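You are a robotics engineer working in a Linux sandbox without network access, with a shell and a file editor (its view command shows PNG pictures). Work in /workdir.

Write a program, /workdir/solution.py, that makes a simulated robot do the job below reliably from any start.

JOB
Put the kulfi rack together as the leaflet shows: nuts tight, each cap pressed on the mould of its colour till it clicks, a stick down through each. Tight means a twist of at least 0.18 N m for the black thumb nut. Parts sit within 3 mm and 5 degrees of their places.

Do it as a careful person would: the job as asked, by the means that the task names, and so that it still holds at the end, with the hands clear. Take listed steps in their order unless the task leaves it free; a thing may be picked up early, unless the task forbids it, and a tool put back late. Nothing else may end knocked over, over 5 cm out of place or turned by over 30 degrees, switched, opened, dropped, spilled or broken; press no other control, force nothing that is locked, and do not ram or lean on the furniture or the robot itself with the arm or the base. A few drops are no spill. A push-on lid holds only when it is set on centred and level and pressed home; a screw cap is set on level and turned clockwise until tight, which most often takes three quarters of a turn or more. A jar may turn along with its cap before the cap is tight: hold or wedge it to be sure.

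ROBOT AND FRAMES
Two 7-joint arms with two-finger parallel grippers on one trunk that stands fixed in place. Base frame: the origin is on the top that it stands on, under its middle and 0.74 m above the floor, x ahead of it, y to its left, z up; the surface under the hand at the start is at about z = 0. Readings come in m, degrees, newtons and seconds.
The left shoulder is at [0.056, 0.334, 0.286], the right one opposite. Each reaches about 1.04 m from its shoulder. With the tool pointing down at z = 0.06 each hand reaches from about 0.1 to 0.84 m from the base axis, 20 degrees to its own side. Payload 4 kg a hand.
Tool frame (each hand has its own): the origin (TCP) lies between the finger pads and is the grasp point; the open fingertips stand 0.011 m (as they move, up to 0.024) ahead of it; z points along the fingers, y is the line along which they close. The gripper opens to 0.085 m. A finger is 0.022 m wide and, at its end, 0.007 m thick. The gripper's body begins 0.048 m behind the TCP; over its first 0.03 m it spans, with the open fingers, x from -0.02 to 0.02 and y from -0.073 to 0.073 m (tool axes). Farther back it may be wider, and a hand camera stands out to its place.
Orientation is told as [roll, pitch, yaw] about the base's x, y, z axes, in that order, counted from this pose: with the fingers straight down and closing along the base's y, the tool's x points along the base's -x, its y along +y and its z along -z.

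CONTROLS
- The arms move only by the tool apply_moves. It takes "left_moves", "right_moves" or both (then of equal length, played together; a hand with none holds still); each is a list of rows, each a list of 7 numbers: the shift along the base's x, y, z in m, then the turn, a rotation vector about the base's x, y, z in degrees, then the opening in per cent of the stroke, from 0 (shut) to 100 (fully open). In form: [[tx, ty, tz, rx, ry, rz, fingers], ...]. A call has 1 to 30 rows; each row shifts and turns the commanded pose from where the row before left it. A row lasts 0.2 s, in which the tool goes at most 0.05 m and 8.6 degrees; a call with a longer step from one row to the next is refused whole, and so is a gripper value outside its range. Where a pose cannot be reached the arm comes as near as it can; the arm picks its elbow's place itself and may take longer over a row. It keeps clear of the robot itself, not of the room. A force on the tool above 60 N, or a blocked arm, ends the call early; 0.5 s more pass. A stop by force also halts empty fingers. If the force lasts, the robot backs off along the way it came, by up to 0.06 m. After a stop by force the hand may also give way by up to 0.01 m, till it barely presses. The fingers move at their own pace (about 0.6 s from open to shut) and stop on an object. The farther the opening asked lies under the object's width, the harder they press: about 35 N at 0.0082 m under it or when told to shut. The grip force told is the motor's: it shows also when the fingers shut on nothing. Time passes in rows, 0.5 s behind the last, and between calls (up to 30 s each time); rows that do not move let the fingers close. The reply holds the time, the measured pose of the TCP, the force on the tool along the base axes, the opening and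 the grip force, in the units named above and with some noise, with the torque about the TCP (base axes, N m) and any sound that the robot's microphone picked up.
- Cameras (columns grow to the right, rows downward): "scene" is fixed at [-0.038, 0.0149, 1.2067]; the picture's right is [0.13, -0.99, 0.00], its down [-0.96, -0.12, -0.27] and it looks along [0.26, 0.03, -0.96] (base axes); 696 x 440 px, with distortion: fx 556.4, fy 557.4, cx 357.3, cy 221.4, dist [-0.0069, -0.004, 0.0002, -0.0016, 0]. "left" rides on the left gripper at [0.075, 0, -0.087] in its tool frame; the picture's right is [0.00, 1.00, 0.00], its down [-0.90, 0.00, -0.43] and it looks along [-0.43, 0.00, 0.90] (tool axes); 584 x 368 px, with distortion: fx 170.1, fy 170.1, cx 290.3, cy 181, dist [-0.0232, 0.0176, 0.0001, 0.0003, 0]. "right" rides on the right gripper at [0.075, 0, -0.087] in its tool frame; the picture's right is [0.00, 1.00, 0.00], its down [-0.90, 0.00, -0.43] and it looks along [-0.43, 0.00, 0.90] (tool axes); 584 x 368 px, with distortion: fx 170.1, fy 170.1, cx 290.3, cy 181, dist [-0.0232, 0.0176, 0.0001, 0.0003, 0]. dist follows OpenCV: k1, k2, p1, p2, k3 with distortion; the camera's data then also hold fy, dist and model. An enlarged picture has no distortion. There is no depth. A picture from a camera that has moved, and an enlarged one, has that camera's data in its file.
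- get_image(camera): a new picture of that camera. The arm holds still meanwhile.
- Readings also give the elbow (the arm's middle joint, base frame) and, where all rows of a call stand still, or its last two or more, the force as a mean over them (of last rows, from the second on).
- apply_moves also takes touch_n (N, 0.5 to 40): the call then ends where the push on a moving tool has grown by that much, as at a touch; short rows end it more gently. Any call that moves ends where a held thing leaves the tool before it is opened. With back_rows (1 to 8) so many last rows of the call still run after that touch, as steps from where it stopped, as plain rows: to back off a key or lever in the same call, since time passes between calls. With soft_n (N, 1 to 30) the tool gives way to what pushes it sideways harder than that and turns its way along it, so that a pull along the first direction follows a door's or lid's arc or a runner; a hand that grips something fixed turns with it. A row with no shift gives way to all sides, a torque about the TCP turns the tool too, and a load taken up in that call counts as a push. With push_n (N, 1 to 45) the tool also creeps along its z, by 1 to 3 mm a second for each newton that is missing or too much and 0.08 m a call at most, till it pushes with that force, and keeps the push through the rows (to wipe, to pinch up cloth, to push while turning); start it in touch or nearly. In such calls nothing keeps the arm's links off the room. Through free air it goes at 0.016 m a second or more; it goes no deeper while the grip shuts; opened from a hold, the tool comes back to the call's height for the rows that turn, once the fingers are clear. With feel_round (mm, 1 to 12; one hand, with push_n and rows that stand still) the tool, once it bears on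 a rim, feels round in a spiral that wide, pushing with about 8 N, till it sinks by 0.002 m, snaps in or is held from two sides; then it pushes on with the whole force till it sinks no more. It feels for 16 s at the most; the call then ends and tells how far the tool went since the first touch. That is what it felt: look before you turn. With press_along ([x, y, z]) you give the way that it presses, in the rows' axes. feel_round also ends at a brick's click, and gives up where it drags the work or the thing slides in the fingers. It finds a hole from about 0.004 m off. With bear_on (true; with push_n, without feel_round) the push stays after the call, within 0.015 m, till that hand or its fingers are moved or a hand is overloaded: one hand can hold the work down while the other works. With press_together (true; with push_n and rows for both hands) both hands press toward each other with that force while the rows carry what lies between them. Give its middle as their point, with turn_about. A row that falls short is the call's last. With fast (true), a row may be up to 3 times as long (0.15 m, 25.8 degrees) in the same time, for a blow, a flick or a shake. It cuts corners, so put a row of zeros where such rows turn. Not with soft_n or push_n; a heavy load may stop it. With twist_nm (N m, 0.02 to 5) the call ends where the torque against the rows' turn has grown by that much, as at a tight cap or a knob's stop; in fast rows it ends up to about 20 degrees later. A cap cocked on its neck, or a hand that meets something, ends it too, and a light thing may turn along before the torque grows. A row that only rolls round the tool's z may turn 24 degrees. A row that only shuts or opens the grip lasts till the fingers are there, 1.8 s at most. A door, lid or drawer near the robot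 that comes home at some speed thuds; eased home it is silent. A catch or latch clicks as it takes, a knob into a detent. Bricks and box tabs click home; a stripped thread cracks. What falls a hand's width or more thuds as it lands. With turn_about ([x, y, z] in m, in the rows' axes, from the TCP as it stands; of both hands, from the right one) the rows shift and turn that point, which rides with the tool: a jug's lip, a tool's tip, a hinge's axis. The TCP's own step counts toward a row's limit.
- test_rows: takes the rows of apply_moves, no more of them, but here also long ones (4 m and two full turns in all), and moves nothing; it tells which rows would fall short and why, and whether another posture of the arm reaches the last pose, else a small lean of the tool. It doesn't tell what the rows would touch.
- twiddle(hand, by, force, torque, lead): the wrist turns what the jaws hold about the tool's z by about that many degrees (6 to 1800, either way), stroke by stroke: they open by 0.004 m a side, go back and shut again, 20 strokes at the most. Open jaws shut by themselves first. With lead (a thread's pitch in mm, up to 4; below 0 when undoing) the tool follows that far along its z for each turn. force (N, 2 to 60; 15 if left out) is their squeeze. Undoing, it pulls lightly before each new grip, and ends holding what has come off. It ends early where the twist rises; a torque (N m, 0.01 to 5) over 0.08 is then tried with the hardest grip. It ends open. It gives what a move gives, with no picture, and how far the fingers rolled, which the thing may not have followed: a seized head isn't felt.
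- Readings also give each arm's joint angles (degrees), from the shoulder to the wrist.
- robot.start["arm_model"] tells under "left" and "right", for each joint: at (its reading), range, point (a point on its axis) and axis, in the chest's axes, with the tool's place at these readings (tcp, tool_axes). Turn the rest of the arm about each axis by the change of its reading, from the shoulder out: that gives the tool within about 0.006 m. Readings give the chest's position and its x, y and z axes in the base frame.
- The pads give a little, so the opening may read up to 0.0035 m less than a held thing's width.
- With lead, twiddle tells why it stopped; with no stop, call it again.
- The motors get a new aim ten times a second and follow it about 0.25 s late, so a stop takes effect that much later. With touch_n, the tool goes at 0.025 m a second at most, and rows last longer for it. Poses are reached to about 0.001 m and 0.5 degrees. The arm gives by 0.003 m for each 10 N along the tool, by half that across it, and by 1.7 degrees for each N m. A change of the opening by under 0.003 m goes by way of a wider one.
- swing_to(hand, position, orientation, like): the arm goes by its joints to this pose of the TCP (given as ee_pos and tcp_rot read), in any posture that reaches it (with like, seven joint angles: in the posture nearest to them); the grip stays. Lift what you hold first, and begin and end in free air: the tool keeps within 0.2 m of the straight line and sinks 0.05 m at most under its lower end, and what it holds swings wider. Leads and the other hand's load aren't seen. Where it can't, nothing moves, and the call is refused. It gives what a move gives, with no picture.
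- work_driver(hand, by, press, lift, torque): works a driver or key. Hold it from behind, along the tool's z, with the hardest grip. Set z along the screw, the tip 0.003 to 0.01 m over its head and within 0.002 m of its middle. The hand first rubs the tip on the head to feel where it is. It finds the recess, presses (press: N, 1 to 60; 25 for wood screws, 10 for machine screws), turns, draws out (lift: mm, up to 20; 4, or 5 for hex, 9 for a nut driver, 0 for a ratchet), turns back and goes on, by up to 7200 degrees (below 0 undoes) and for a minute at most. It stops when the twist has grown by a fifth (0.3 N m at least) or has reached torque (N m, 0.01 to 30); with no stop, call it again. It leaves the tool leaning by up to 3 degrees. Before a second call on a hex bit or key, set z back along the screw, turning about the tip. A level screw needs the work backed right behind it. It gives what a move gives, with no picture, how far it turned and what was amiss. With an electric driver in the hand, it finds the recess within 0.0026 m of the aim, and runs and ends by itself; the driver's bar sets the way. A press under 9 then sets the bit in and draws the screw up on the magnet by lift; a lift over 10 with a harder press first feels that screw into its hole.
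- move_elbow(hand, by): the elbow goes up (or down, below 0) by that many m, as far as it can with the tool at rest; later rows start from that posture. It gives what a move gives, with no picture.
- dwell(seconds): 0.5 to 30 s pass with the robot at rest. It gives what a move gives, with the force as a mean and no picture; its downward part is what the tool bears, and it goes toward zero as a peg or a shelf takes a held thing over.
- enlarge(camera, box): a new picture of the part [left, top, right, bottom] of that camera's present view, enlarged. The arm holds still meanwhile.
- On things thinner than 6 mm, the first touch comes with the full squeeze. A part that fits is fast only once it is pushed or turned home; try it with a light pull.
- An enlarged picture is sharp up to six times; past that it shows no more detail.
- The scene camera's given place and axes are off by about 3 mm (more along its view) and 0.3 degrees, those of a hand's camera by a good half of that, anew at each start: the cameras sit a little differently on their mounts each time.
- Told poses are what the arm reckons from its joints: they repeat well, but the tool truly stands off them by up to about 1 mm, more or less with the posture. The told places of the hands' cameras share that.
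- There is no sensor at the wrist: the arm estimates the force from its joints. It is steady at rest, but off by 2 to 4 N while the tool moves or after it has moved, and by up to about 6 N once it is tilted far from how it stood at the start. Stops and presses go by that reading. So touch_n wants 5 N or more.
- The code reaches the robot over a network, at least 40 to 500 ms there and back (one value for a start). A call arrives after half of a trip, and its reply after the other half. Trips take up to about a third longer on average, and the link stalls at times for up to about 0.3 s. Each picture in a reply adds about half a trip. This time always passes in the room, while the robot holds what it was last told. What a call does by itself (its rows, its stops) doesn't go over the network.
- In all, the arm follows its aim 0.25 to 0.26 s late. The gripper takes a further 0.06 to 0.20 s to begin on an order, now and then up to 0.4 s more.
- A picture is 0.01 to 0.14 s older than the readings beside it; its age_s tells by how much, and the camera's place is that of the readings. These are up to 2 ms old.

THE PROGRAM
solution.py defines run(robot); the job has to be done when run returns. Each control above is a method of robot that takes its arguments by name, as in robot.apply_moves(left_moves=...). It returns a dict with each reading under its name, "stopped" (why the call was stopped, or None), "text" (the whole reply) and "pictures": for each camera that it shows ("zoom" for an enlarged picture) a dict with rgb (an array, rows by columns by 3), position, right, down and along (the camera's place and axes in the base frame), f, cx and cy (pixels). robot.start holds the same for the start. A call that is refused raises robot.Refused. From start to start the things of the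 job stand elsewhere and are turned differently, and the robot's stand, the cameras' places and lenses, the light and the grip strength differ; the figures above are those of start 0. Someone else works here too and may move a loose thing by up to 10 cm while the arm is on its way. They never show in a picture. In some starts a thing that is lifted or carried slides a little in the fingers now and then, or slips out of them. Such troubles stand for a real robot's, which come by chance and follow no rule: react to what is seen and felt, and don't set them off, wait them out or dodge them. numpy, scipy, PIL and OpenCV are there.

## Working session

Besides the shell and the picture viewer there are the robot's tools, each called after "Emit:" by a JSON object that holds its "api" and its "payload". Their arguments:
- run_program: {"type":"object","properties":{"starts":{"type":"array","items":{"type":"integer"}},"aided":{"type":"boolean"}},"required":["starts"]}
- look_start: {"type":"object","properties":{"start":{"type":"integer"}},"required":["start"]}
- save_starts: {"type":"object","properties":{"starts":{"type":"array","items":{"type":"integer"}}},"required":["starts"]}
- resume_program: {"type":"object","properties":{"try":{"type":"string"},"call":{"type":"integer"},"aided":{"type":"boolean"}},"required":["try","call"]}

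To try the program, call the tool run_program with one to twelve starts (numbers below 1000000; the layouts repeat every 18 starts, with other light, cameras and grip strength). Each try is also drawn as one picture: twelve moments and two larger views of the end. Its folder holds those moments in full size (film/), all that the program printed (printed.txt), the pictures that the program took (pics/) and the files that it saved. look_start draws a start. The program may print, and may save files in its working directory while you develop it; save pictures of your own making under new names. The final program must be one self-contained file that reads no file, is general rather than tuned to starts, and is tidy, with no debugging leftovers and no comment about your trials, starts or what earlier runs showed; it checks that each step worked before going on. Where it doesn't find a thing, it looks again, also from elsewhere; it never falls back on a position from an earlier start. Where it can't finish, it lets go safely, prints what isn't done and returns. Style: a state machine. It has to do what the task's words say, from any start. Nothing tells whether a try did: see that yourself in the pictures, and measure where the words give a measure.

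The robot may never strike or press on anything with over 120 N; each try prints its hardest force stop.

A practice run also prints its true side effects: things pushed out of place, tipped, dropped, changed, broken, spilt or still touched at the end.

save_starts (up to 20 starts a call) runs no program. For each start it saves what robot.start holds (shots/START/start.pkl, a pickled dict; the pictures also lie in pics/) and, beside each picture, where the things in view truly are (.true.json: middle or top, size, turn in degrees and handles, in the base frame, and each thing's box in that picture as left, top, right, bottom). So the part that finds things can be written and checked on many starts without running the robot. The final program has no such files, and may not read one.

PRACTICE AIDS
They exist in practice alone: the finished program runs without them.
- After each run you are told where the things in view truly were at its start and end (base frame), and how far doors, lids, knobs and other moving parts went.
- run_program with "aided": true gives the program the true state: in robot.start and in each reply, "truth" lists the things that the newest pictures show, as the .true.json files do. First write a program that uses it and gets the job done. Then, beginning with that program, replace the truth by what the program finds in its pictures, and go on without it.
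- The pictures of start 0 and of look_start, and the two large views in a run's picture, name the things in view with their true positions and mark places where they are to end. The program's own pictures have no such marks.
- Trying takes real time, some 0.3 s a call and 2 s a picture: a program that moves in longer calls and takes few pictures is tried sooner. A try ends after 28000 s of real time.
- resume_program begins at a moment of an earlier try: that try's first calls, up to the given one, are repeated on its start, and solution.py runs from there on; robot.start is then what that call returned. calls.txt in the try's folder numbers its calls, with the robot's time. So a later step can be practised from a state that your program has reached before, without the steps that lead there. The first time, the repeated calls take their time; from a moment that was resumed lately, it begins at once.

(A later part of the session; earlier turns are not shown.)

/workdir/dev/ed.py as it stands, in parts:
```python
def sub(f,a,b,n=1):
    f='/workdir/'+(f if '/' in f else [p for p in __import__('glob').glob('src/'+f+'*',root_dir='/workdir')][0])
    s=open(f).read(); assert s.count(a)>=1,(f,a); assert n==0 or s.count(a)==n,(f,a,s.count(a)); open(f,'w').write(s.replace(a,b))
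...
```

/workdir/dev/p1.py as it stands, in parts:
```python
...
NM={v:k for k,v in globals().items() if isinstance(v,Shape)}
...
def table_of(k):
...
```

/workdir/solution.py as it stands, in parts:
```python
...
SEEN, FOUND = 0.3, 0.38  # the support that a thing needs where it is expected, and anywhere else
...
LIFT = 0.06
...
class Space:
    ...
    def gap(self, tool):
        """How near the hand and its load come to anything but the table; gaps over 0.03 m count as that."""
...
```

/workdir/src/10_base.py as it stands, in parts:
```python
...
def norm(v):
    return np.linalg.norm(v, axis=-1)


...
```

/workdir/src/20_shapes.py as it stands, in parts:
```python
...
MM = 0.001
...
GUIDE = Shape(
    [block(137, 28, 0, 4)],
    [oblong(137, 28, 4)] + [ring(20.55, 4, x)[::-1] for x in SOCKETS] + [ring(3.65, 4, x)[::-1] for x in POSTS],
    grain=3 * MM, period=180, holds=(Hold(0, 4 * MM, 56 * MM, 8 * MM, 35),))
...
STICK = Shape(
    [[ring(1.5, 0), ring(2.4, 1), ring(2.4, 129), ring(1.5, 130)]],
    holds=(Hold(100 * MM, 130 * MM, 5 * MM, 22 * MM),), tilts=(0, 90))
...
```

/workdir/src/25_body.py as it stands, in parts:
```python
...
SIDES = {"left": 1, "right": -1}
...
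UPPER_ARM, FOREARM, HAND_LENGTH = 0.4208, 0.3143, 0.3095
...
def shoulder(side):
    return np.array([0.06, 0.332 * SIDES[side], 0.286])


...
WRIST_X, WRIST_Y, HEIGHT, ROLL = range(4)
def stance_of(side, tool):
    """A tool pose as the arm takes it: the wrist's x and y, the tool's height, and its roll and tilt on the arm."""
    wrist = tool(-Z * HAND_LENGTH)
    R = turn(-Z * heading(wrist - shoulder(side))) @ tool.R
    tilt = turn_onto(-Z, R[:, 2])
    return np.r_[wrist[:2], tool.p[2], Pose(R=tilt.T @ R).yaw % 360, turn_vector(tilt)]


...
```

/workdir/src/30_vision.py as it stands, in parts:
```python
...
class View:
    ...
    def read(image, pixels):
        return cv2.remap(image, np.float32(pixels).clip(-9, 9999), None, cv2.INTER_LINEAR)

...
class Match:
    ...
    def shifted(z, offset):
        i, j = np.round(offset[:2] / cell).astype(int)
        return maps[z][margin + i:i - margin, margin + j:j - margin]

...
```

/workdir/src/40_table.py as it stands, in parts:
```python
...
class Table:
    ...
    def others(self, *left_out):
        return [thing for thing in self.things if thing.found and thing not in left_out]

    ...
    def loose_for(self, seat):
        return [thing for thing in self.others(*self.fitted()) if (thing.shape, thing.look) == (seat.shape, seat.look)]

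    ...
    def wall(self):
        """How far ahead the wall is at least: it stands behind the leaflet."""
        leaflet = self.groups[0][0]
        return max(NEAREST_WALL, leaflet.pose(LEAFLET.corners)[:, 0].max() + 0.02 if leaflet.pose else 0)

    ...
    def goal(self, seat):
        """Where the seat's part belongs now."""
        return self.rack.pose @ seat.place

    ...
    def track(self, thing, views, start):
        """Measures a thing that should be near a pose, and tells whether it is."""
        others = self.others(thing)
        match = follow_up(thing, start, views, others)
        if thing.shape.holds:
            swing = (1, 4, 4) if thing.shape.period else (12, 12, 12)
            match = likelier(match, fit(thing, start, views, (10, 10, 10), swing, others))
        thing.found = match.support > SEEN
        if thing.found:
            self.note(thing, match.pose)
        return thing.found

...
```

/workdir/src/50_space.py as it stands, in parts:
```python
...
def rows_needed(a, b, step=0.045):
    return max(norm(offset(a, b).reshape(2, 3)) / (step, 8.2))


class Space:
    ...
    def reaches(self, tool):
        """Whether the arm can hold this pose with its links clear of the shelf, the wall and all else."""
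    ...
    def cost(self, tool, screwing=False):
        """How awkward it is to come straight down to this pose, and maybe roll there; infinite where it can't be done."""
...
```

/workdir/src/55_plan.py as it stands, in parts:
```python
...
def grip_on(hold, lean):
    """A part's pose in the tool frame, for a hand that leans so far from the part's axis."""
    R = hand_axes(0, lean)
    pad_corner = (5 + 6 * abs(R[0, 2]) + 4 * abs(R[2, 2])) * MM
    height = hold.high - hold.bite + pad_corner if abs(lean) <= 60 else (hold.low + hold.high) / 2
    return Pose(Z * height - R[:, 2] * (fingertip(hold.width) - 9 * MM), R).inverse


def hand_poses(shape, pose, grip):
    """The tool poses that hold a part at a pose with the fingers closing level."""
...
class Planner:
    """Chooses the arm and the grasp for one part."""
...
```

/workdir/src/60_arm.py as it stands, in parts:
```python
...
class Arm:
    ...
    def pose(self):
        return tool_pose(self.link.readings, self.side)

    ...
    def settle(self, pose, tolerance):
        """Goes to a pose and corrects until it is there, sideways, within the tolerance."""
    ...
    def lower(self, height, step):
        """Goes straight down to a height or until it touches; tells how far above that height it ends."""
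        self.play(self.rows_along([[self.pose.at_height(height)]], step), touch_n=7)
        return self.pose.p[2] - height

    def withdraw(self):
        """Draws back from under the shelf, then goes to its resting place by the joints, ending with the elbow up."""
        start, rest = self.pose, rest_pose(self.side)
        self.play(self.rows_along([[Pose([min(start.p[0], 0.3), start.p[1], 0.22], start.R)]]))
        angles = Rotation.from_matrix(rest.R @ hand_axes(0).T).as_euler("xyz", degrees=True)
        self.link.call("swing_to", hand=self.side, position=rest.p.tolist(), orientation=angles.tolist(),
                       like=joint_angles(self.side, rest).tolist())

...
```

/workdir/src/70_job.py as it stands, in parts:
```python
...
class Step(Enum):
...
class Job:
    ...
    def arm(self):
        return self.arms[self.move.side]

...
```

```bash
cd /workdir && cat src/70_job.py
```

```text
# ----------------------------------------------------------------------------------------------- the job

MOST_TRIES, MOST_SURVEYS, MOST_SETBACKS = 10, 4, 80  # the first two hold for each seat
FIRM, LIGHT = 8 * MM, 3.5 * MM  # how far under a part's width the fingers are told to close
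PITCH, THREAD = 1 * MM, 6 * MM  # of the studs: a nut starts this far above its place
TIGHT = 0.23                    # N m
# Where a hand looks over its side of the table: x, y and yaw as for the left one. The second round is from elsewhere.
STATIONS = ([(0.3, y, 90) for y in (0.58, 0.39, 0.2, 0.01)],
            [(0.1, 0.62, 270), (0.33, 0.66, 270), (0.33, 0.42, 270), (0.33, 0.18, 270), (0.18, 0.1, 200)])


class Step(Enum):
    PREPARE = auto()
    SURVEY = auto()
    CHOOSE = auto()
    REACH = auto()
    GRASP = auto()
    CARRY = auto()
    AIM = auto()
    INSERT = auto()
    SCREW = auto()
    TIGHTEN = auto()
    PRESS = auto()
    SET_DOWN = auto()
    RELEASE = auto()
    VERIFY = auto()
    RECOVER = auto()
    REDIRECT = auto()
    FINISH = auto()
    DONE = auto()


FASTENINGS = {NUT: Step.SCREW, CAP: Step.PRESS}


@dataclass
class Effort:
    """What has been done about the seat that is being filled."""
    tries: int = 0
    surveys: int = 0
    presses: int = 0
    shunned: list = field(default_factory=list)  # the arms and tool poses of the moves that went wrong


class Job:
    """A state machine: each step is a method that does its part, checks it, and names the next step."""

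    def __init__(self, robot):
        self.link = Link(robot)
        self.arms = {side: Arm(self.link, side) for side in SIDES}
        self.table = Table()
        self.effort = Effort()
        self.move = None
        self.laden = False

    def run(self):
        step, setbacks = Step.PREPARE, 0
        while step is not Step.DONE:
            try:
                step = getattr(self, step.name.lower())()
            except Setback as setback:
                print(f"{step.name.lower()}: {setback}")
                setbacks += 1
                step = Step.RECOVER if setbacks < MOST_SETBACKS else Step.FINISH

    @property
    def seat(self):
        """The first empty seat in the leaflet's order."""
        return next((seat for seat in self.table.seats if not seat.part), None)

    @property
    def arm(self):
        return self.arms[self.move.side]

    @property
    def target(self):
        """The tool pose that has the held part where it is to go."""
        return self.hand_for(self.move.spot or self.table.goal(self.seat), self.move.place)

    @property
    def clicked(self):
        return self.seat.shape is CAP and any(sound in self.link.heard for sound in ("snap", "click"))

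    # ------------------------------------------------------------------------------------------ moving

    def hand_for(self, pose, like):
        return hand_pose(self.move.part.shape, pose, self.move.grip, like)

    def space(self, arm):
        if self.laden and arm is self.arm:
            part = self.move.part
            return Space(self.table, arm.side, self.move.hold.width, [part], (part.shape, self.move.grip))
        return Space(self.table, arm.side, arm.opening)

    def finger_room(self):
        """The room that the hand has with its fingers open round the part."""
        return Space(self.table, self.move.side, self.move.hold.width + OPEN_BY, [self.move.part])

    def travel(self, arm, goal):
        legs = self.space(arm).route(arm.pose, goal)
        if legs is None and not self.laden:
            self.park(arm)
            legs = self.space(arm).route(arm.pose, goal)
        if legs is None:
            raise Setback(f"the {arm.side} arm has no clear way")
        arm.follow(legs)

    def rise(self, arm):
        """Lifts the hand straight up, out from among the things."""
        arm.go(self.space(arm).above(arm.pose))

    def park(self, arm):
        rest = rest_pose(arm.side)
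        if rows_needed(arm.pose, rest) > 1 and not arm.tangled:
            with suppress(Setback):
                arm.follow(self.space(arm).route(arm.pose, rest) or [])
        if rows_needed(arm.pose, rest) > 1 or arm.tangled:
            arm.withdraw()

    def check_grip(self):
        if not self.arm.holding:
            raise Setback(f"the {self.seat.name} is not in the fingers")

    def stroke_arc(self):
        return max(SHORTEST_ARC, self.finger_room().free_arc(self.move.place))

    def grip_nut(self, squeeze):
        """Lets go of the nut, rolls back to where a stroke begins, and takes it again, level and centred."""
        arm, move = self.arm, self.move
        arm.play(arm.rows_opening(move.hold.width + 10 * MM)
                 + arm.rows_rolling(arm.roll - stance_of(arm.side, move.place)[ROLL]))
        move.grip = grip_on(move.hold, 0)
        arm.play([arm.row(offset(arm.pose, self.hand_for(move.part.pose, arm.pose)))]
                 + arm.rows_opening(move.hold.width - squeeze))
        self.check_grip()

    # ----------------------------------------------------------------------------------------- looking

    def view_of(self, thing):
        return self.arm.view(thing.pose(thing.shape.skin))

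    def sight(self, thing, views, name, start=None):
        if not self.table.track(thing, views, start or thing.pose):
            raise Setback(f"the {name} is not where it was expected")

    def sight_part(self):
        """Looks closely at the part to be taken, and brings the grasp up to date."""
        move, part = self.move, self.move.part
        self.sight(part, [self.view_of(part)], self.seat.name)
        move.pick = off_the_floor(self.hand_for(part.pose, move.pick), move.hold.width, self.table.floor(part.pose.p))

    def sight_load(self, *also):
        """Measures how the part lies in the fingers, in a view that takes in these points too."""
        self.check_grip()
        move, part, tool = self.move, self.move.part, self.arm.pose
        pivot, start = tool @ Pose(Z * (fingertip(move.hold.width) - 5 * MM)), tool @ move.grip
        view = self.arm.view(np.vstack([start(part.shape.corners), start(ring(28, 0)), *also]))
        match = fit(part, start, [view], (4, 2.5, 1), (0.5, 30 * part.shape.radius, 0.5), frame=pivot)
        if part.shape is not STICK:
            match = likelier(match, fit(part, start, [view], (12, 2.5, 14), (1, 25, 1), frame=pivot))
        elif abs(self.table.rack.pose.local(start.p)[1]) > 0.05:
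            match.pose = swung_stick(view, match.pose, pivot)
        if match.support > SEEN:
            move.grip = tool.inverse @ match.pose
        part.pose = tool @ move.grip
        return view

    def sight_seat(self):
        """Looks at the held part and at the rack."""
        close = self.sight_load(self.table.goal(self.seat).shifted(Z * self.seat.entry)(ring(28, 0)))
        self.sight(self.table.rack, [close, self.view_of(self.table.rack)], "rack")

    # ------------------------------------------------------------------------------------------- steps

    def prepare(self):
        """Brings both hands to their resting places, and trues their cameras."""
        for arm in sorted(self.arms.values(), key=lambda arm: -abs(arm.pose.p[1])):
            arm.withdraw()
            arm.true_camera()
        return Step.SURVEY

    def survey(self):
        """Looks over the whole table with both hands."""
        if self.effort.surveys == MOST_SURVEYS:
            return Step.FINISH
        stations = STATIONS[self.effort.surveys % 2]
        self.effort.surveys += 1
        views = []
        for arm in sorted(self.arms.values(), key=lambda arm: abs(arm.pose.p[1])):
            arm.opening = STROKE
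            for x, y, yaw in stations:
                station = Pose([x, y * SIDES[arm.side], 0.25], hand_axes(yaw * SIDES[arm.side]))
                legs = self.space(arm).route(arm.pose, station)
                if legs is not None:
                    arm.follow(legs)
                    arm.true_camera()
                    views.append(arm.view())
            self.park(arm)
        self.table.review(views)
        return Step.CHOOSE

    def choose(self):
        """Plans the move of a part to the next seat."""
        if not self.seat or self.effort.tries >= MOST_TRIES:
            return Step.FINISH
        if not self.table.rack.found:
            return Step.SURVEY
        goal = self.table.goal(self.seat)
        for part in sorted(self.table.loose_for(self.seat), key=lambda part: norm(part.pose.p - goal.p)):
            move = Planner(self.table, part, self.effort.shunned).move_to(goal)
            if move:
                self.move = move
                self.effort.tries += 1
                return Step.REACH
        return Step.SURVEY

    def reach(self):
        """Brings the open fingers down round the part, looking twice on the way."""
        move, arm = self.move, self.arm
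        for other in self.arms.values():
            if other is not arm or other.tangled:
                self.park(other)
        arm.opening = move.hold.width + OPEN_BY
        self.travel(arm, self.space(arm).above(move.pick))
        if self.table.review([arm.view()], near=move.pick.p):
            return Step.CHOOSE
        self.sight_part()
        arm.go(move.pick.shifted(Z * (move.hold.bite + 15 * MM)))
        self.sight_part()
        arm.settle(move.pick.shifted(Z * (move.hold.bite + 5 * MM)), MM)
        if not any(arm.lower(move.pick.p[2], step) < 3 * MM for step in (4 * MM, 2 * MM)):
            raise Setback(f"the fingers met something over the {self.seat.name}")
        arm.settle(move.pick, 0.6 * MM)
        return Step.GRASP

    def grasp(self):
        """Closes the fingers and lifts the part, unless it is on its seat already and only wants fastening."""
        move, arm, seat = self.move, self.arm, self.seat
        arm.set_fingers(move.hold.width - FIRM)
        if not arm.holding or abs(arm.reading("width") - move.hold.width) > 3 * MM:
            raise Setback(f"the fingers have missed the {seat.name}")
        move.grip = arm.pose.inverse @ self.hand_for(move.part.pose, move.pick) @ move.grip
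        move.grip.p[1] = 0
        off_seat = move.part.pose.p - self.table.goal(seat).p
        if seat.shape in FASTENINGS and norm(off_seat[:2]) < 4 * MM and off_seat[2] < seat.entry - 2 * MM:
            return FASTENINGS[seat.shape]
        self.laden = True
        arm.play(arm.rows_along([[arm.pose.shifted(Z * 12 * MM)], [self.space(arm).above(move.pick)]]))
        return Step.CARRY

    def carry(self):
        """Brings the part over the place where it is to go."""
        self.check_grip()
        self.travel(self.arm, self.space(self.arm).above(self.target, self.seat.entry))
        self.check_grip()
        return Step.SET_DOWN if self.move.spot else Step.AIM

    def aim(self):
        """Measures the part and its seat with the same camera, from near by."""
        arm, seat = self.arm, self.seat
        if seat.shape in (GUIDE, STICK):
            # The guide hides the base, and a stick's tip shows badly over a cap, so the hand steps aside to look.
            space = self.space(arm)
            asides = [arm.pose.shifted(self.table.rack.pose.R @ Y * by) for by in (-0.09, 0.09, -0.06, 0.06)]
            self.travel(arm, next((pose for pose in asides if space.route(arm.pose, pose)), arm.pose))
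        self.sight_seat()
        if self.finger_room().cost(self.target, seat.shape is NUT) == np.inf:
            raise Setback(f"the hand has no room to put in the {seat.name}")
        if seat.shape in (GUIDE, STICK):
            self.travel(arm, self.space(arm).above(self.target, seat.entry))
        if seat.shape is GUIDE:
            self.sight_load()
        else:
            arm.go(self.target.shifted(Z * (seat.entry + 18 * MM)))
            self.sight_seat()
        return Step.INSERT

    def insert(self):
        """Lowers the part into its seat, feeling round for the opening if it stops short."""
        arm, seat, target = self.arm, self.seat, self.target
        self.link.heard = ""
        arm.settle(target.shifted(Z * (seat.entry + 3 * MM)), 0.35 * MM if seat.shape in (GUIDE, NUT) else 0.6 * MM)
        self.check_grip()
        home = target.p[2] + THREAD * (seat.shape is NUT)
        allowed = max(2.5 * MM, seat.entry / 5, 5 * MM * (seat.shape is CAP))
        if seat.entry > 0.02:
            arm.lower(home + 6 * MM, 4.5 * MM)
        for spiral in (0, 0) if seat.shape is STICK else (0, 0, 3):
            if spiral:
                arm.play([arm.row()] * 2, push_n=8, feel_round=spiral, press_along=[0, 0, -1])
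            arm.lower(home - 2.5 * MM, 1.5 * MM)
            if self.clicked or arm.pose.p[2] - home < allowed:
                return FASTENINGS.get(seat.shape, Step.RELEASE)
        raise Setback(f"the {seat.name} does not go down into its seat")

    def screw(self):
        """Starts the nut on its thread and runs it down in a light grip, which slips once the nut is home."""
        arm, move, nut = self.arm, self.move, self.move.part
        nut.pose, self.laden = Pose((arm.pose @ move.grip).p), False
        arc, home = self.stroke_arc(), self.table.goal(self.seat).p[2]
        count = int(np.clip(arc + arm.roll - stance_of(arm.side, move.place)[ROLL], 8, 120) / 8)
        arm.play([arm.row((0, 0, 0, 0, 0, -8))] * count, push_n=5, turn_about=(nut.pose.p - arm.pose.p).tolist())
        turned = 8 * count
        while turned < 1.1 * 360 * THREAD / PITCH:
            nut.pose = nut.pose.at_height(max(home, nut.pose.p[2] - PITCH * arc / 360))
            self.grip_nut(LIGHT)
            before = arm.roll
            arm.play(arm.rows_rolling(arc), twist_nm=2 * TIGHT)
            turned += max(30, before - arm.roll)
        return Step.TIGHTEN

    def tighten(self):
        """Turns the nut on in a firm grip, and a little past the twist, until that is felt twice running."""
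        arm, arc, felt = self.arm, min(60, self.stroke_arc()), 0
        for _ in range(16):
            self.grip_nut(FIRM)
            felt = felt + 1 if arm.play(arm.rows_rolling(arc, 8), twist_nm=TIGHT) else 0
            if felt:
                arm.play(arm.rows_rolling(12, 4.5), twist_nm=2 * TIGHT)
            if felt == 2:
                return Step.RELEASE
        raise Setback(f"the {self.seat.name} does not come tight")

    def press(self):
        """Presses the cap on, harder each time, until it clicks."""
        self.effort.presses += 1
        self.laden = False
        for force in (12, 20, 30):
            self.arm.play([self.arm.row()] * 3, push_n=force, press_along=[0, 0, -1])
            if self.clicked:
                break
        return Step.RELEASE

    def set_down(self):
        """Stands the part on a free spot of the table."""
        self.sight_load()
        self.arm.go(self.target.shifted(Z * 15 * MM))
        if not any(self.arm.lower(self.target.p[2] - MM, step) < 5 * MM for step in (2 * MM, MM)):
            raise Setback("the spot on the table is not free")
        return Step.RELEASE

    def release(self):
        """Opens the fingers and lifts them clear."""
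        arm, move = self.arm, self.move
        move.part.pose, self.laden = arm.pose @ move.grip, False
        arm.set_fingers(move.hold.width + OPEN_BY)
        self.rise(arm)
        return Step.CHOOSE if move.spot else Step.VERIFY

    def verify(self):
        """Checks that the part sits in its place: a cap by its click, and all else by looking."""
        table, seat, part = self.table, self.seat, self.move.part
        if not self.clicked:
            views = [self.arm.view(table.goal(seat)(part.shape.corners))]
            if seat.shape is not GUIDE:
                self.sight(table.rack, views + [self.view_of(table.rack)], "rack")
            self.sight(part, views, seat.name, table.goal(seat))
            if not sits(part, table.goal(seat)):
                raise Setback(f"the {seat.name} does not sit in its place")
            # A cap that sits right down after three hard presses has clicked unheard.
            if seat.shape is CAP and self.effort.presses < 3:
                raise Setback(f"the {seat.name} has not clicked")
        table.fill(seat, part)
        self.effort, self.link.heard = Effort(), ""
        return Step.CHOOSE

    def recover(self):
        """Lifts the hand clear and looks round."""
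        if not (self.move and self.seat):
            return Step.SURVEY
        arm, move = self.arm, self.move
        self.effort.shunned += [(arm.side, move.pick), (arm.side, move.place)]
        if self.clicked:
            return Step.RELEASE
        if self.laden:
            move.part.pose = arm.pose @ move.grip
            self.laden = move.part.found = arm.holding
        if not self.laden:
            arm.set_fingers(max(move.hold.width, arm.reading("width") * arm.holding) + OPEN_BY)
        with suppress(Setback):
            self.rise(arm)
        if self.laden:
            self.sight_load()
        self.table.review([arm.view()], near=arm.pose.p, held=move.part if self.laden else None)
        return Step.REDIRECT if self.laden else Step.CHOOSE

    def redirect(self):
        """Plans anew for a part that is still held. One that can stand is put down now and then, to be taken afresh."""
        effort = self.effort
        effort.tries += 1
        again = self.table.rack.found and effort.tries < MOST_TRIES and (effort.tries % 3 or self.seat.shape is STICK)
        planner = Planner(self.table, self.move.part, effort.shunned)
        move = planner.redirect(self.move, self.table.goal(self.seat) if again else None)
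        if move:
            self.move = move
            return Step.CARRY
        self.put_down_here()
        return Step.SURVEY

    def put_down_here(self):
        """Lowers the held part until it rests on whatever is under it, and lets go."""
        self.arm.lower(0, 3 * MM)
        self.release()

    def finish(self):
        """Puts down what is still held, takes the hands away and tells what is left undone."""
        with suppress(Setback):
            if self.laden:
                self.put_down_here()
        for arm in self.arms.values():
            with suppress(Setback):
                self.park(arm)
        undone = [seat.name for seat in self.table.seats if not seat.part]
        print("Not done: " + ", ".join(undone) if undone else "The kulfi rack is put together.")
        return Step.DONE


def run(robot):
    Job(robot).run()
```

```bash
cd /workdir && cat dev/devmain.py dev/l.sh dev/r.py dev/ed.py dev/p1.py dev/v.py; ls runs | tail -20; ls dev
```

```text
# ======================================================================================= DEV WRAPPER
import pickle, time, traceback, base64, zlib, io
np.set_printoptions(precision=1, suppress=True, linewidth=200)
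NM = {v: k for k, v in list(globals().items()) if isinstance(v, Shape)}
_LOG = None
def log(*a):
    global _LOG
    if _LOG is None: _LOG = open('log.txt', 'w')
    print(*a, file=_LOG, flush=True)
_print = print
def fp(p): return f"{np.round(p.p*1000,1)} yaw {p.yaw:.1f} tilt {p.tilt:.1f}"
class _P(pickle.Pickler):
    def persistent_id(s, o):
        if isinstance(o, Shape): return NM[o]
        if isinstance(o, type) and globals().get(o.__name__) is o: return o.__name__
class _U(pickle.Unpickler):
    def persistent_load(s, n): return globals()[n]
def dump_state(job):
    f = io.BytesIO(); d = {k: v for k, v in job.__dict__.items() if k not in ('link', 'arms')}
    _P(f).dump((d, {s: {k: v for k, v in a.__dict__.items() if k not in ('link', 'lens')} for s, a in job.arms.items()})); return zlib.compress(f.getvalue())
def load_state(job, b):
    d, arms = _U(io.BytesIO(zlib.decompress(b))).load(); job.__dict__.update(d)
    for s in arms: job.arms[s].__dict__.update(arms[s])
class Rec:
    def __init__(s, robot):
        s.r = robot; s.start = robot.start; s.Refused = robot.Refused; s.n = 0; s.f = open('rec.pkl', 'wb'); s.truth = None; s.t = 0
        s.put('start', {}, robot.start)
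    def put(s, name, kw, r):
        r = dict(r); r['pictures'] = {c: {k: v for k, v in p.items() if k != 'rgb'} for c, p in r.get('pictures', {}).items()}
        pickle.dump((s.n, name, kw, r), s.f); s.f.flush()
    def __getattr__(s, name):
        def f(**kw):
            s.n += 1
            try: r = getattr(s.r, name)(**kw)
            except s.Refused as e:
                s.put(name, kw, {'refused': str(e)}); raise
            s.put(name, kw, r); s.t = r.get('t', s.t)
            if r.get('truth'): s.truth = r['truth']
            g = {k: v for k, v in kw.items() if not k.endswith('_moves')}
            if name not in ('enlarge', 'get_image') and (r.get('stopped') or r.get('heard') or g):
                h = kw.get('hand') or ('left' if 'left_moves' in kw else 'right')
                log(f"    #{s.n} {name} {g if name=='apply_moves' else ''} -> {fp(tool_pose(r,h))} F {r[h+'_contact_force']} w {r[h+'_width']} g {r[h+'_gripper_force']} q3 {r[h+'_joint angles'][2]} heard {r.get('heard')} stop {(r.get('stopped') or '')[:150]}")
            return r
        return f
REC = None
def vs_truth(thing, pose):
    if not (REC and REC.truth): return ''
    T = REC.truth['things'] if isinstance(REC.truth, dict) else REC.truth
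    m = pose(thing.shape.middle); t = min(T, key=lambda t: norm(m - t['centre']))
    return f"| {t['name']} err {np.round((m - t['centre'])*1000,1)} tilt {t.get('tilt')}" if norm(m - t['centre']) < .03 else '| no truth near'
def _wrap(cls, name, after):
    old = getattr(cls, name)
    def f(self, *a, **k):
        t0 = time.process_time(); r = old(self, *a, **k); after(self, r, time.process_time() - t0, *a, **k); return r
    setattr(cls, name, f)
_fit = fit; _quiet = [0]
def fit(thing, start, views, shift, swing, others=(), frame=None):
    m = _fit(thing, start, views, shift, swing, others, frame)
    if not _quiet[0]: log(f"      #{REC.n if REC else 0} fit {NM.get(thing.shape,'pads')} {thing.look} {shift} s {m.support:.2f} n {m.shown} d {np.round((m.pose(thing.shape.middle)-start(thing.shape.middle))*1000,1)} {fp(m.pose)} {vs_truth(thing, m.pose)}")
    return m
_review = Table.review
def review(self, views, *a, **k):
    before = {t: (t.found, t.pose) for t in self.things}; _quiet[0] += 1; t0 = time.process_time()
    try: r = _review(self, views, *a, **k)
    finally: _quiet[0] -= 1
    for t in self.things:
        if before[t] != (t.found, t.pose) or not t.found:
            _quiet[0] += 1; s = follow_up(t, t.pose, views, self.others(t)).support if t.found else 0; _quiet[0] -= 1
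            log('    review', NM[t.shape], t.look, f"{fp(t.pose)} s {s:.2f}" if t.found else 'MISSING')
    log(f'    review took {time.process_time()-t0:.1f}')
    return r
Table.review = review
_wrap(Planner, 'move_to', lambda s, m, dt, *a: log(f"    plan {dt:.1f}s", m and f"{m.side} cost {m.cost:.1f} w {m.hold.width} pick {fp(m.pick)} place {fp(m.place)} spot {m.spot and fp(m.spot)}"))
def _step(name):
    old = getattr(Job, name)
    def f(self):
        log(f"[{REC.t:.0f}s #{REC.n}] {name.upper()} {self.seat.name if self.seat else ''}")
        pickle.dump((REC.n, 'STATE', name, dump_state(self)), REC.f)
        if HOOK:
            r = HOOK(self, name)
            if r: return r
        try: return old(self)
        except Setback as e:
            log('  !! SETBACK', e, {s: a.reading('joint angles').tolist() for s, a in self.arms.items()}); _print(f'[{REC.t:.0f}s #{REC.n}]', end=' '); raise
    setattr(Job, name, f)
for _s in Step:
    if _s is not Step.DONE: _step(_s.name.lower())
HOOK = None; RESUME = None
def run(robot):
    global REC
    REC = Rec(robot)
    try:
        if RESUME:
            REC.start = dict(REC.start, pictures={s: dict(f=170.1, cx=290.3, cy=181., rgb=np.zeros((368, 584, 3))) for s in SIDES})
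            job = Job(REC); load_state(job, base64.b64decode(RESUME[1])); job.prepare = lambda: Step[RESUME[0].upper()]
        else: job = Job(REC)
        job.run()
    except Exception:
        log(traceback.format_exc()); _print(traceback.format_exc()[-900:])
    _print('t', REC.t, 'calls', REC.n, 'cpu', round(time.process_time()))
#!/bin/bash
# dev/l.sh run from to : compact log between call numbers
awk -v a=$2 -v b=$3 '{ if (match($0,/#[0-9]+/)) n=substr($0,RSTART+1,RLENGTH-1)+0; if (n>=a && n<=b) print }' runs/*$1/log.txt | grep -v "review took 0" | sed -e 's/  */ /g' -e 's/bamboo//g; s/kulfi rack base//; s/stopped in row.*asked.*/STOP/; s/stopped in row.*as was.*/STOP/; s/apply_moves//; s/heard None//; s/black thumb//; s/kulfi//' | cut -c1-${4:-190}
# helpers for recorded runs
exec(open('/workdir/dev/v.py').read())
import io,zlib,json,os,base64
NM={v:k for k,v in list(globals().items()) if isinstance(v,Shape)}
def fp(p): return f"{np.round(p.p*1000,1)} yaw {p.yaw:.1f} tilt {p.tilt:.1f}"
class _U(pickle.Unpickler):
    def persistent_load(s,n): return globals()[n]
class Run:
    def __init__(s,d):
        s.d=glob.glob(f'/workdir/runs/*{d}')[-1]; s.calls={}; s.states=[]; f=open(s.d+'/rec.pkl','rb'); s.pic={}
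        pics=sorted(glob.glob(s.d+'/pics/*_zoom.png'),key=lambda p:int(os.path.basename(p).split('_')[0]))
        while True:
            try: n,name,kw,r=pickle.load(f)
            except Exception: break
            if name=='STATE': s.states.append((n,kw,r)); continue
            s.calls[n]=(name,kw,r)
            if name=='enlarge' and 'refused' not in r and len(s.pic)<len(pics): s.pic[n]=pics[len(s.pic)]
    def readings(s,n):
        while 'left_ee_pos' not in s.calls[n][2]: n-=1
        return s.calls[n][2]
    def state(s,n):
        k,name,b=[x for x in s.states if x[0]<=n][-1]; d,arms=_U(io.BytesIO(zlib.decompress(b))).load(); d['arms']=arms; d['step']=name; d['n']=k; return d
    def picture(s,n): return dict(s.calls[n][2]['pictures']['zoom'],rgb=cv2.imread(s.pic[n])[...,::-1])
    def side(s,n):
        kw=s.calls[n][1]; return kw.get('camera') or kw.get('hand') or ('left' if 'left_moves' in kw else 'right')
    def tool(s,n): return tool_pose(s.readings(n),s.side(n))
    def view(s,n,off=None):
        h=s.side(n); off=s.state(max(n,12))['arms'][h]['eye_offset'] if off is None else off
        return View(s.picture(n),h,Pose(s.tool(n).R@off),robot_solids(s.readings(n),h))
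    def truth(s,n):
        T=s.calls[n][2].get('truth') or []; return T['things'] if isinstance(T,dict) else T
    def show(s,a,b):
        for n in range(a,b+1):
            name,kw,r=s.calls[n]; h=s.side(n)
            if name=='enlarge': print(n,'enlarge'); continue
            if 'refused' in r: print(n,name,r); continue
            rows=np.array(kw.get(h+'_moves',[[0]*7]))
            print(n,h[0],len(rows),(rows[:,:3].sum(0)*1e3).round(1),rows[:,3:6].sum(0).round(),round(rows[-1,6]),'->',fp(tool_pose(r,h)),np.round(r[h+'_joint angles']).astype(int),'F',r[h+'_contact_force'],r[h+'_width'],[l[:260] for l in r['text'].split('\n') if not l.startswith(('left','right','chest','t:'))] or '')
def sub(f,a,b,n=1):
    f='/workdir/'+(f if '/' in f else [p for p in __import__('glob').glob('src/'+f+'*',root_dir='/workdir')][0])
    s=open(f).read(); assert s.count(a)>=1,(f,a); assert n==0 or s.count(a)==n,(f,a,s.count(a)); open(f,'w').write(s.replace(a,b))
def between(f,a,b,new):
    f='/workdir/'+(f if '/' in f else [p for p in __import__('glob').glob('src/'+f+'*',root_dir='/workdir')][0])
    s=open(f).read(); i=s.index(a); j=s.index(b,i+1) if b else len(s); open(f,'w').write(s[:i]+new+s[j:])
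# offline planning on true layouts
exec(open('/workdir/dev/v.py').read())
import json
NM={v:k for k,v in globals().items() if isinstance(v,Shape)}
def truth(k):
    T={}
    for kk in (k,k+18):
      for f in glob.glob(f'/workdir/shots/{kk}/pics/*.true.json'):
        j=json.load(open(f)); j=j['things'] if isinstance(j,dict) else j
        for t in j:
            if kk==k or not any(t['name']==n and norm(np.subtract(c,t['centre']))<(.035 if 'stick' in n else .1 if 'nut' in n else 9) for n,c in T): T[t['name'],tuple(t['centre'])]=t
    return list(T.values())
def table_of(k):
    tb=Table()
    for t in truth(k):
        n=t['name']; sh=BASE if 'base' in n else GUIDE if 'guide' in n else NUT if 'nut' in n else STICK if 'stick' in n else CAP if 'cap' in n else MOULD if 'mould' in n else None
        th=[x for x in tb.things if x.shape is sh and not x.found and (sh not in(CAP,MOULD) or x.look in n)]
        if th: tb.note(th[0],flat(*t['centre'][:2],t['foot_top_z'][0],t['yaw'] if sh.period else 0))
    g=tb.groups[1][1]
    if g.found:
        p=g.pose if abs(wrap(g.pose.yaw+90))<90 else g.pose@flat(0,0,yaw=180)
        tb.note(tb.trays[1],(p@Pose([0,.064,0])).at_height(0))
        for s,h in zip(tb.groups[-2],STICK_HOLES): tb.note(s,tb.trays[1].pose@h)
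    r=tb.rack.pose.p
    tb.note(tb.groups[0][0],flat(max(.53,r[0]+.2),r[1]-.03,0,-90))
    return tb
if __name__=='__main__':
  for k in map(int,sys.argv[1:]):
    tb=table_of(k); out=[]; t0=time.time()
    for seat in tb.seats:
        goal=tb.goal(seat)
        parts=sorted([p for p in tb.loose_for(seat) if p.found],key=lambda p:norm(p.pose.p-goal.p))
        if not parts: out.append('?'); continue
        part=parts[0]; s=NM[seat.shape][0]+':'
        for _ in range(2):
            m=Planner(tb,part,[]).move_to(goal)
            if not m: s+=f'NONE{part.pose.p[:2]}->{goal.p[:2]}'; break
            sp=Space(tb,m.side,m.hold.width+OPEN_BY)
            s+=f"{m.side[0]}{180-m.pick.tilt:.0f}/{m.cost:.0f}"+('' if sp.route(rest_pose(m.side),sp.above(m.pick)) is not None else 'NOWAY')
            if seat.shape is NUT and not m.spot: s+=f"a{Space(tb,m.side,m.hold.width+OPEN_BY,[part]).free_arc(m.place)}"
            if not m.spot: break
            part.pose=m.spot; s+='>'
        out.append(s); tb.fill(seat,part)
    print(k,f'{time.time()-t0:.0f}s',' '.join(out),flush=True)
import glob,pickle,time,sys
for f in sorted(glob.glob('/workdir/src/*.py')): exec(compile(open(f).read(),f,'exec'))
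np.set_printoptions(precision=4,suppress=True,linewidth=200)
def load(f,off=None,cover=True):
    p=pickle.load(open(f,'rb')); st=p['state']
    cam=min(SIDES,key=lambda s:norm(tool_pose(st,s)(EYE.p)-p['position']))
    if p['position'][2]>.8: cam='scene'
    corr=Pose() if cam=='scene' or off is None else Pose(tool_pose(st,cam).R@off[cam])
    v=View(p,cam,corr,robot_solids(st,cam) if cover else ()); v.p=p; v.cam=cam; return v
def draw(view,items,scale=1,others=()):
    im=cv2.resize(np.uint8(view.rgb*255*(0.6+0.4*view.clear[...,None])+(1-view.clear[...,None])*[0,0,50]),None,fx=scale,fy=scale,interpolation=cv2.INTER_CUBIC)
    for t,pose in items:
        for v,pts,out in visible_edges(t,pose,[view],[o for o in others if o is not t]):
            for u in (v.project(pts)+.5)*scale-.5: cv2.circle(im,tuple(int(round(x)) for x in u),0,(255,0,0) if t.look not in('pink','orange') else (0,255,255),-1)
    return im
def save(ims,n=3,f='/workdir/dev/g.png'):
    h=max(i.shape[0] for i in ims); w=max(i.shape[1] for i in ims); W=np.zeros((h*((len(ims)+n-1)//n),w*min(n,len(ims)),3),np.uint8)
    for k,i in enumerate(ims): W[k//n*h:k//n*h+i.shape[0],k%n*w:k%n*w+i.shape[1]]=i
    cv2.imwrite(f,W[...,::-1])
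def offsets(d):
    off={}
    for h in SIDES:
        ps=[pickle.load(open(f'/workdir/runs/{d}/f_{h}100_{s}.pkl','rb')) for s in(-1,1)]
        off[h]=-fit(Thing(pads(ps[0]['state'][h+'_width']),'dark'),Pose(),[View(p,h,tool_pose(p['state'],h).inverse) for p in ps],(6,6,6),(0,0,0)).pose.p
    return off
def ortho(v,frame,z,hx,hy,res=.5,tick=20):
    xs=np.arange(-hx,hx,res); ys=np.arange(hy,-hy,-res); G=np.stack([*np.meshgrid(xs,ys),np.full((len(ys),len(xs)),z)],-1)*MM
    im=np.uint8(v.read(v.rgb,v.project(frame(G)))**.8*255).copy()
    for x in range(-hx//tick*tick,hx,tick):
        cv2.putText(im,str(x),(int((x+hx)/res),10),0,.33,(255,255,0))
        for y in range(-hy//tick*tick,hy,tick): cv2.drawMarker(im,(int((x+hx)/res),int((hy-y)/res)),(255,0,0),cv2.MARKER_CROSS,5)
    for y in range(-hy//tick*tick,hy,tick): cv2.putText(im,str(y),(0,int((hy-y)/res)),0,.33,(255,255,0))
    return im
015_start12
016_start11
016_start3
016_start4
016_start6
017_start11
018_start14
018_start8
019_start8
020_start8
021_start8
022_start8
023_start1
023_start10
023_start13
023_start2
023_start3
023_start7
024_start4
025_start4
ba.py
ba1.py
build.sh
collect.py
devmain.py
ed.py
g.png
g2.png
grid.py
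h_probe.py
h_twist.py
kin0.py
l.sh
lib0.py
m0.png
m1.png
m2.png
mont.py
p1.py
q.pkl
r.py
room.py
t1.py
t2.py
t3.py
t4.py
t5.py
t6.py
t7.py
v.py
```

```bash
cd /workdir && cat > /tmp/e.py <<'E'
exec(open('/workdir/dev/ed.py').read())
sub('70','''        if rows_needed(arm.pose, rest) > 1 or arm.tangled:
            arm.withdraw()''','''        if rows_needed(arm.pose, rest) > 1 or arm.tangled or arm.elbow_offset > 0.05:
            arm.withdraw()''')
sub('70','''        arm.settle(move.pick, 0.6 * MM)
        return Step.GRASP''','''        arm.settle(move.pick, 0.6 * MM)
        if move.part.shape is STICK and move.part.pose.tilt > 60:
            arm.lower(move.pick.p[2] - 4 * MM, MM)  # a lying stick can only be taken with the fingertips on the floor
        return Step.GRASP''')
sub('40','''        if thing.shape.holds:
            swing = (1, 4, 4)''','''        if thing.shape.holds and (thing.shape is not STICK or match.support <= SEEN):
            swing = (1, 4, 4)''')
E
python /tmp/e.py; cat > /tmp/q.py <<'E'
import sys; sys.argv=['x']
exec(open('/workdir/dev/p1.py').read())
tb=table_of(6); seat=tb.seats[0]; part=tb.loose_for(seat)[0]; goal=tb.goal(seat)
print(part.pose.p,part.pose.yaw,goal.p,goal.yaw,tb.wall())
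for t in tb.others(): print(NM[t.shape],t.look,t.pose.p.round(3),end='; ')
print()
P=Planner(tb,part,[]); hold=GUIDE.holds[0]
for side in SIDES:
  sp=P.spaces[side,hold]
  for lean in range(-45,46,5):
    grip=grip_on(hold,lean); s=''
    for nm,pose in(('pick',part.pose),('place',goal)):
      for tool in hand_poses(GUIDE,pose,grip):
        span=tool(-Z*HAND_LENGTH)-shoulder(side)
        s+=f" | {nm} r{stance_of(side,tool)[ROLL]:.0f} sp{norm(span):.3f} {'R' if sp.reaches(tool) else '-'}{'R' if sp.reaches(tool.shifted(Z*LIFT)) else '-'} g{sp.gap(tool)*1e3:.0f} c{sp.cost(tool):.1f}"
    print(side[0],lean,s)
E
OMP_NUM_THREADS=1 python /tmp/q.py
```

```text
[ 0.173 -0.391  0.02 ] -92.99999999999999 [ 0.276 -0.076  0.049] -87.0 0.65
LEAFLET bright [ 0.53  -0.106  0.   ]; BASE bright [ 0.276 -0.076  0.   ]; GUIDE bright [ 0.173 -0.391  0.02 ]; BROWN_TRAY dark [ 0.237 -0.394  0.   ]; CAP pink [0.292 0.453 0.   ]; MOULD pink [-0.002  0.185  0.   ]; CAP green [0.368 0.238 0.   ]; MOULD green [0.218 0.113 0.004]; CAP orange [0.092 0.075 0.   ]; MOULD orange [0.216 0.293 0.004]; CAP blue [0.185 0.209 0.004]; MOULD blue [ 0.178 -0.136  0.   ]; STICK bamboo [ 0.255 -0.285  0.004]; STICK bamboo [ 0.253 -0.325  0.004]; STICK bamboo [ 0.25  -0.365  0.004]; STICK bamboo [ 0.248 -0.405  0.004]; NUT black [ 0.314 -0.387  0.004]; NUT black [ 0.299 -0.323  0.004]; 
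l -45  | pick r343 sp0.513 RR g0 cinf | pick r171 sp0.955 -- g6 cinf | place r315 sp0.273 RR g0 cinf | place r163 sp0.674 RR g0 cinf
l -40  | pick r344 sp0.532 RR g0 cinf | pick r171 sp0.934 -- g6 cinf | place r318 sp0.289 RR g0 cinf | place r163 sp0.654 RR g0 cinf
l -35  | pick r344 sp0.553 RR g0 cinf | pick r170 sp0.912 -- g6 cinf | place r320 sp0.307 RR g7 c4.4 | place r162 sp0.634 RR g7 c4.8
l -30  | pick r345 sp0.576 RR g0 cinf | pick r170 sp0.889 -- g5 cinf | place r323 sp0.327 RR g16 cinf | place r161 sp0.613 RR g16 c4.1
l -25  | pick r345 sp0.601 RR g0 cinf | pick r170 sp0.865 -- g5 cinf | place r326 sp0.349 RR g27 cinf | place r161 sp0.590 RR g19 c3.5
l -20  | pick r346 sp0.626 RR g0 cinf | pick r170 sp0.840 -- g5 cinf | place r328 sp0.372 RR g30 cinf | place r160 sp0.567 RR g21 c2.7
l -15  | pick r347 sp0.653 RR g0 cinf | pick r169 sp0.815 -- g5 cinf | place r330 sp0.396 RR g30 cinf | place r159 sp0.544 RR g23 c2.0
l -10  | pick r347 sp0.680 RR g1 cinf | pick r169 sp0.788 -- g5 cinf | place r332 sp0.420 RR g30 cinf | place r158 sp0.520 RR g25 c1.3
l -5  | pick r348 sp0.707 -R g4 cinf | pick r169 sp0.761 -- g5 cinf | place r334 sp0.445 RR g30 cinf | place r156 sp0.495 RR g27 c0.7
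l 0  | pick r348 sp0.734 -- g5 cinf | pick r168 sp0.734 -- g5 cinf | place r335 sp0.470 RR g30 cinf | place r155 sp0.470 RR g30 c0.2
l 5  | pick r349 sp0.761 -- g5 cinf | pick r168 sp0.707 -R g4 cinf | place r336 sp0.495 RR g27 cinf | place r154 sp0.445 RR g30 c0.7
l 10  | pick r349 sp0.788 -- g5 cinf | pick r167 sp0.680 RR g1 cinf | place r338 sp0.520 RR g25 cinf | place r152 sp0.420 RR g30 c1.2
l 15  | pick r349 sp0.815 -- g5 cinf | pick r167 sp0.653 RR g0 cinf | place r339 sp0.544 RR g23 cinf | place r150 sp0.396 RR g30 c1.7
l 20  | pick r350 sp0.840 -- g5 cinf | pick r166 sp0.626 RR g0 cinf | place r340 sp0.567 RR g21 cinf | place r148 sp0.372 RR g30 c2.2
l 25  | pick r350 sp0.865 -- g5 cinf | pick r165 sp0.601 RR g0 cinf | place r341 sp0.590 RR g19 cinf | place r146 sp0.349 RR g30 c2.7
l 30  | pick r350 sp0.889 -- g5 cinf | pick r165 sp0.576 RR g0 cinf | place r341 sp0.613 RR g17 cinf | place r143 sp0.327 RR g30 cinf
l 35  | pick r350 sp0.912 -- g6 cinf | pick r164 sp0.553 RR g0 cinf | place r342 sp0.634 RR g16 cinf | place r140 sp0.307 RR g30 cinf
l 40  | pick r351 sp0.934 -- g6 cinf | pick r164 sp0.532 RR g0 cinf | place r343 sp0.654 RR g14 cinf | place r138 sp0.289 RR g30 cinf
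l 45  | pick r351 sp0.955 -- g6 cinf | pick r163 sp0.513 RR g0 cinf | place r343 sp0.674 RR g13 cinf | place r135 sp0.273 RR g28 cinf
r -45  | pick r214 sp0.211 -- g0 cinf | pick r157 sp0.304 RR g6 c6.7 | place r206 sp0.524 RR g0 cinf | place r86 sp0.230 -- g0 cinf
r -40  | pick r217 sp0.192 -- g0 cinf | pick r156 sp0.284 RR g6 c6.6 | place r207 sp0.506 RR g0 cinf | place r80 sp0.233 -- g0 cinf
r -35  | pick r222 sp0.175 -- g0 cinf | pick r154 sp0.264 RR g6 c7.1 | place r208 sp0.487 RR g7 c3.7 | place r75 sp0.239 -- g7 cinf
r -30  | pick r227 sp0.159 -- g0 cinf | pick r151 sp0.243 -- g5 cinf | place r210 sp0.467 RR g16 c3.2 | place r70 sp0.249 -R g16 cinf
r -25  | pick r235 sp0.146 -- g0 cinf | pick r148 sp0.223 -- g5 cinf | place r211 sp0.448 RR g27 c2.7 | place r65 sp0.261 -R g19 cinf
r -20  | pick r244 sp0.136 -- g0 cinf | pick r145 sp0.204 -- g5 cinf | place r213 sp0.428 RR g30 c2.2 | place r60 sp0.275 RR g21 c3.5
r -15  | pick r256 sp0.130 -- g0 cinf | pick r140 sp0.186 -- g5 cinf | place r215 sp0.407 RR g30 c1.7 | place r55 sp0.291 RR g23 c2.3
r -10  | pick r269 sp0.129 -- g1 cinf | pick r133 sp0.168 -- g5 cinf | place r217 sp0.387 RR g30 c1.2 | place r51 sp0.309 RR g25 c1.9
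r -5  | pick r282 sp0.132 -- g4 cinf | pick r125 sp0.153 -- g5 cinf | place r220 sp0.366 RR g30 c0.8 | place r47 sp0.327 RR g27 c1.4
r 0  | pick r295 sp0.141 -- g5 cinf | pick r115 sp0.141 -- g5 cinf | place r223 sp0.346 RR g30 c0.3 | place r43 sp0.346 RR g30 c0.9
r 5  | pick r305 sp0.153 -- g5 cinf | pick r102 sp0.132 -- g4 cinf | place r227 sp0.327 RR g27 c0.8 | place r40 sp0.366 RR g30 cinf
r 10  | pick r313 sp0.168 -- g5 cinf | pick r89 sp0.129 -- g1 cinf | place r231 sp0.309 RR g25 c1.3 | place r37 sp0.387 RR g30 cinf
r 15  | pick r320 sp0.186 -- g5 cinf | pick r76 sp0.130 -- g0 cinf | place r235 sp0.291 RR g23 c1.9 | place r35 sp0.407 RR g30 cinf
r 20  | pick r325 sp0.204 -- g5 cinf | pick r64 sp0.136 -- g0 cinf | place r240 sp0.275 RR g21 c3.1 | place r33 sp0.428 RR g30 cinf
r 25  | pick r328 sp0.223 -- g5 cinf | pick r55 sp0.146 -- g0 cinf | place r245 sp0.261 -R g19 cinf | place r31 sp0.448 RR g30 cinf
r 30  | pick r331 sp0.243 -- g5 cinf | pick r47 sp0.159 -- g0 cinf | place r250 sp0.249 -R g17 cinf | place r30 sp0.467 RR g30 cinf
r 35  | pick r334 sp0.264 RR g6 cinf | pick r42 sp0.175 -- g0 cinf | place r255 sp0.239 -- g16 cinf | place r28 sp0.487 RR g30 cinf
r 40  | pick r336 sp0.284 RR g6 cinf | pick r37 sp0.192 -- g0 cinf | place r260 sp0.233 -- g14 cinf | place r27 sp0.506 RR g30 cinf
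r 45  | pick r337 sp0.304 RR g6 cinf | pick r34 sp0.211 -- g0 cinf | place r266 sp0.230 -- g13 cinf | place r26 sp0.524 RR g28 cinf
```

Emit:
{"api": "look_start", "payload": {"start": 6}}

```text
t: 0.0
left_ee_pos: [0.4771, 0.2608, 0.2545]
left_tcp_rot: [0.0, -0.1, 0.1]
left_contact_force: [0.0, 0.0, 0.0]
left_ft_torque: [0.0, 0.0, 0.0]
left_width: 0.0851
left_gripper_force: 0.1
left_joint angles: [-12.8, 21.4, -30.8, 93.5, 11.7, 68.3, 159.3]
left_elbow: [0.2051, 0.37, 0.6791]
right_ee_pos: [0.4538, -0.0778, 0.2179]
right_tcp_rot: [0.1, -0.1, 0.0]
right_contact_force: [0.0, 0.0, 0.0]
right_ft_torque: [0.0, 0.0, 0.0]
right_width: 0.0851
right_gripper_force: 0.0
right_joint angles: [16.8, 28.1, -23.9, 89.2, 12.2, 65.1, 136.7]
right_elbow: [0.25, -0.2788, 0.6579]
chest position: [-0.0, 0.0002, 0.2858]
chest axes: [[1.0, 0.0004, 0.0], [-0.0004, 1.0, 0.0], [0.0, 0.0, 1.0]]
pictures: runs/026_start6/pics/000_scene.png, runs/026_start6/pics/000_right.png, runs/026_start6/pics/000_left.png
```

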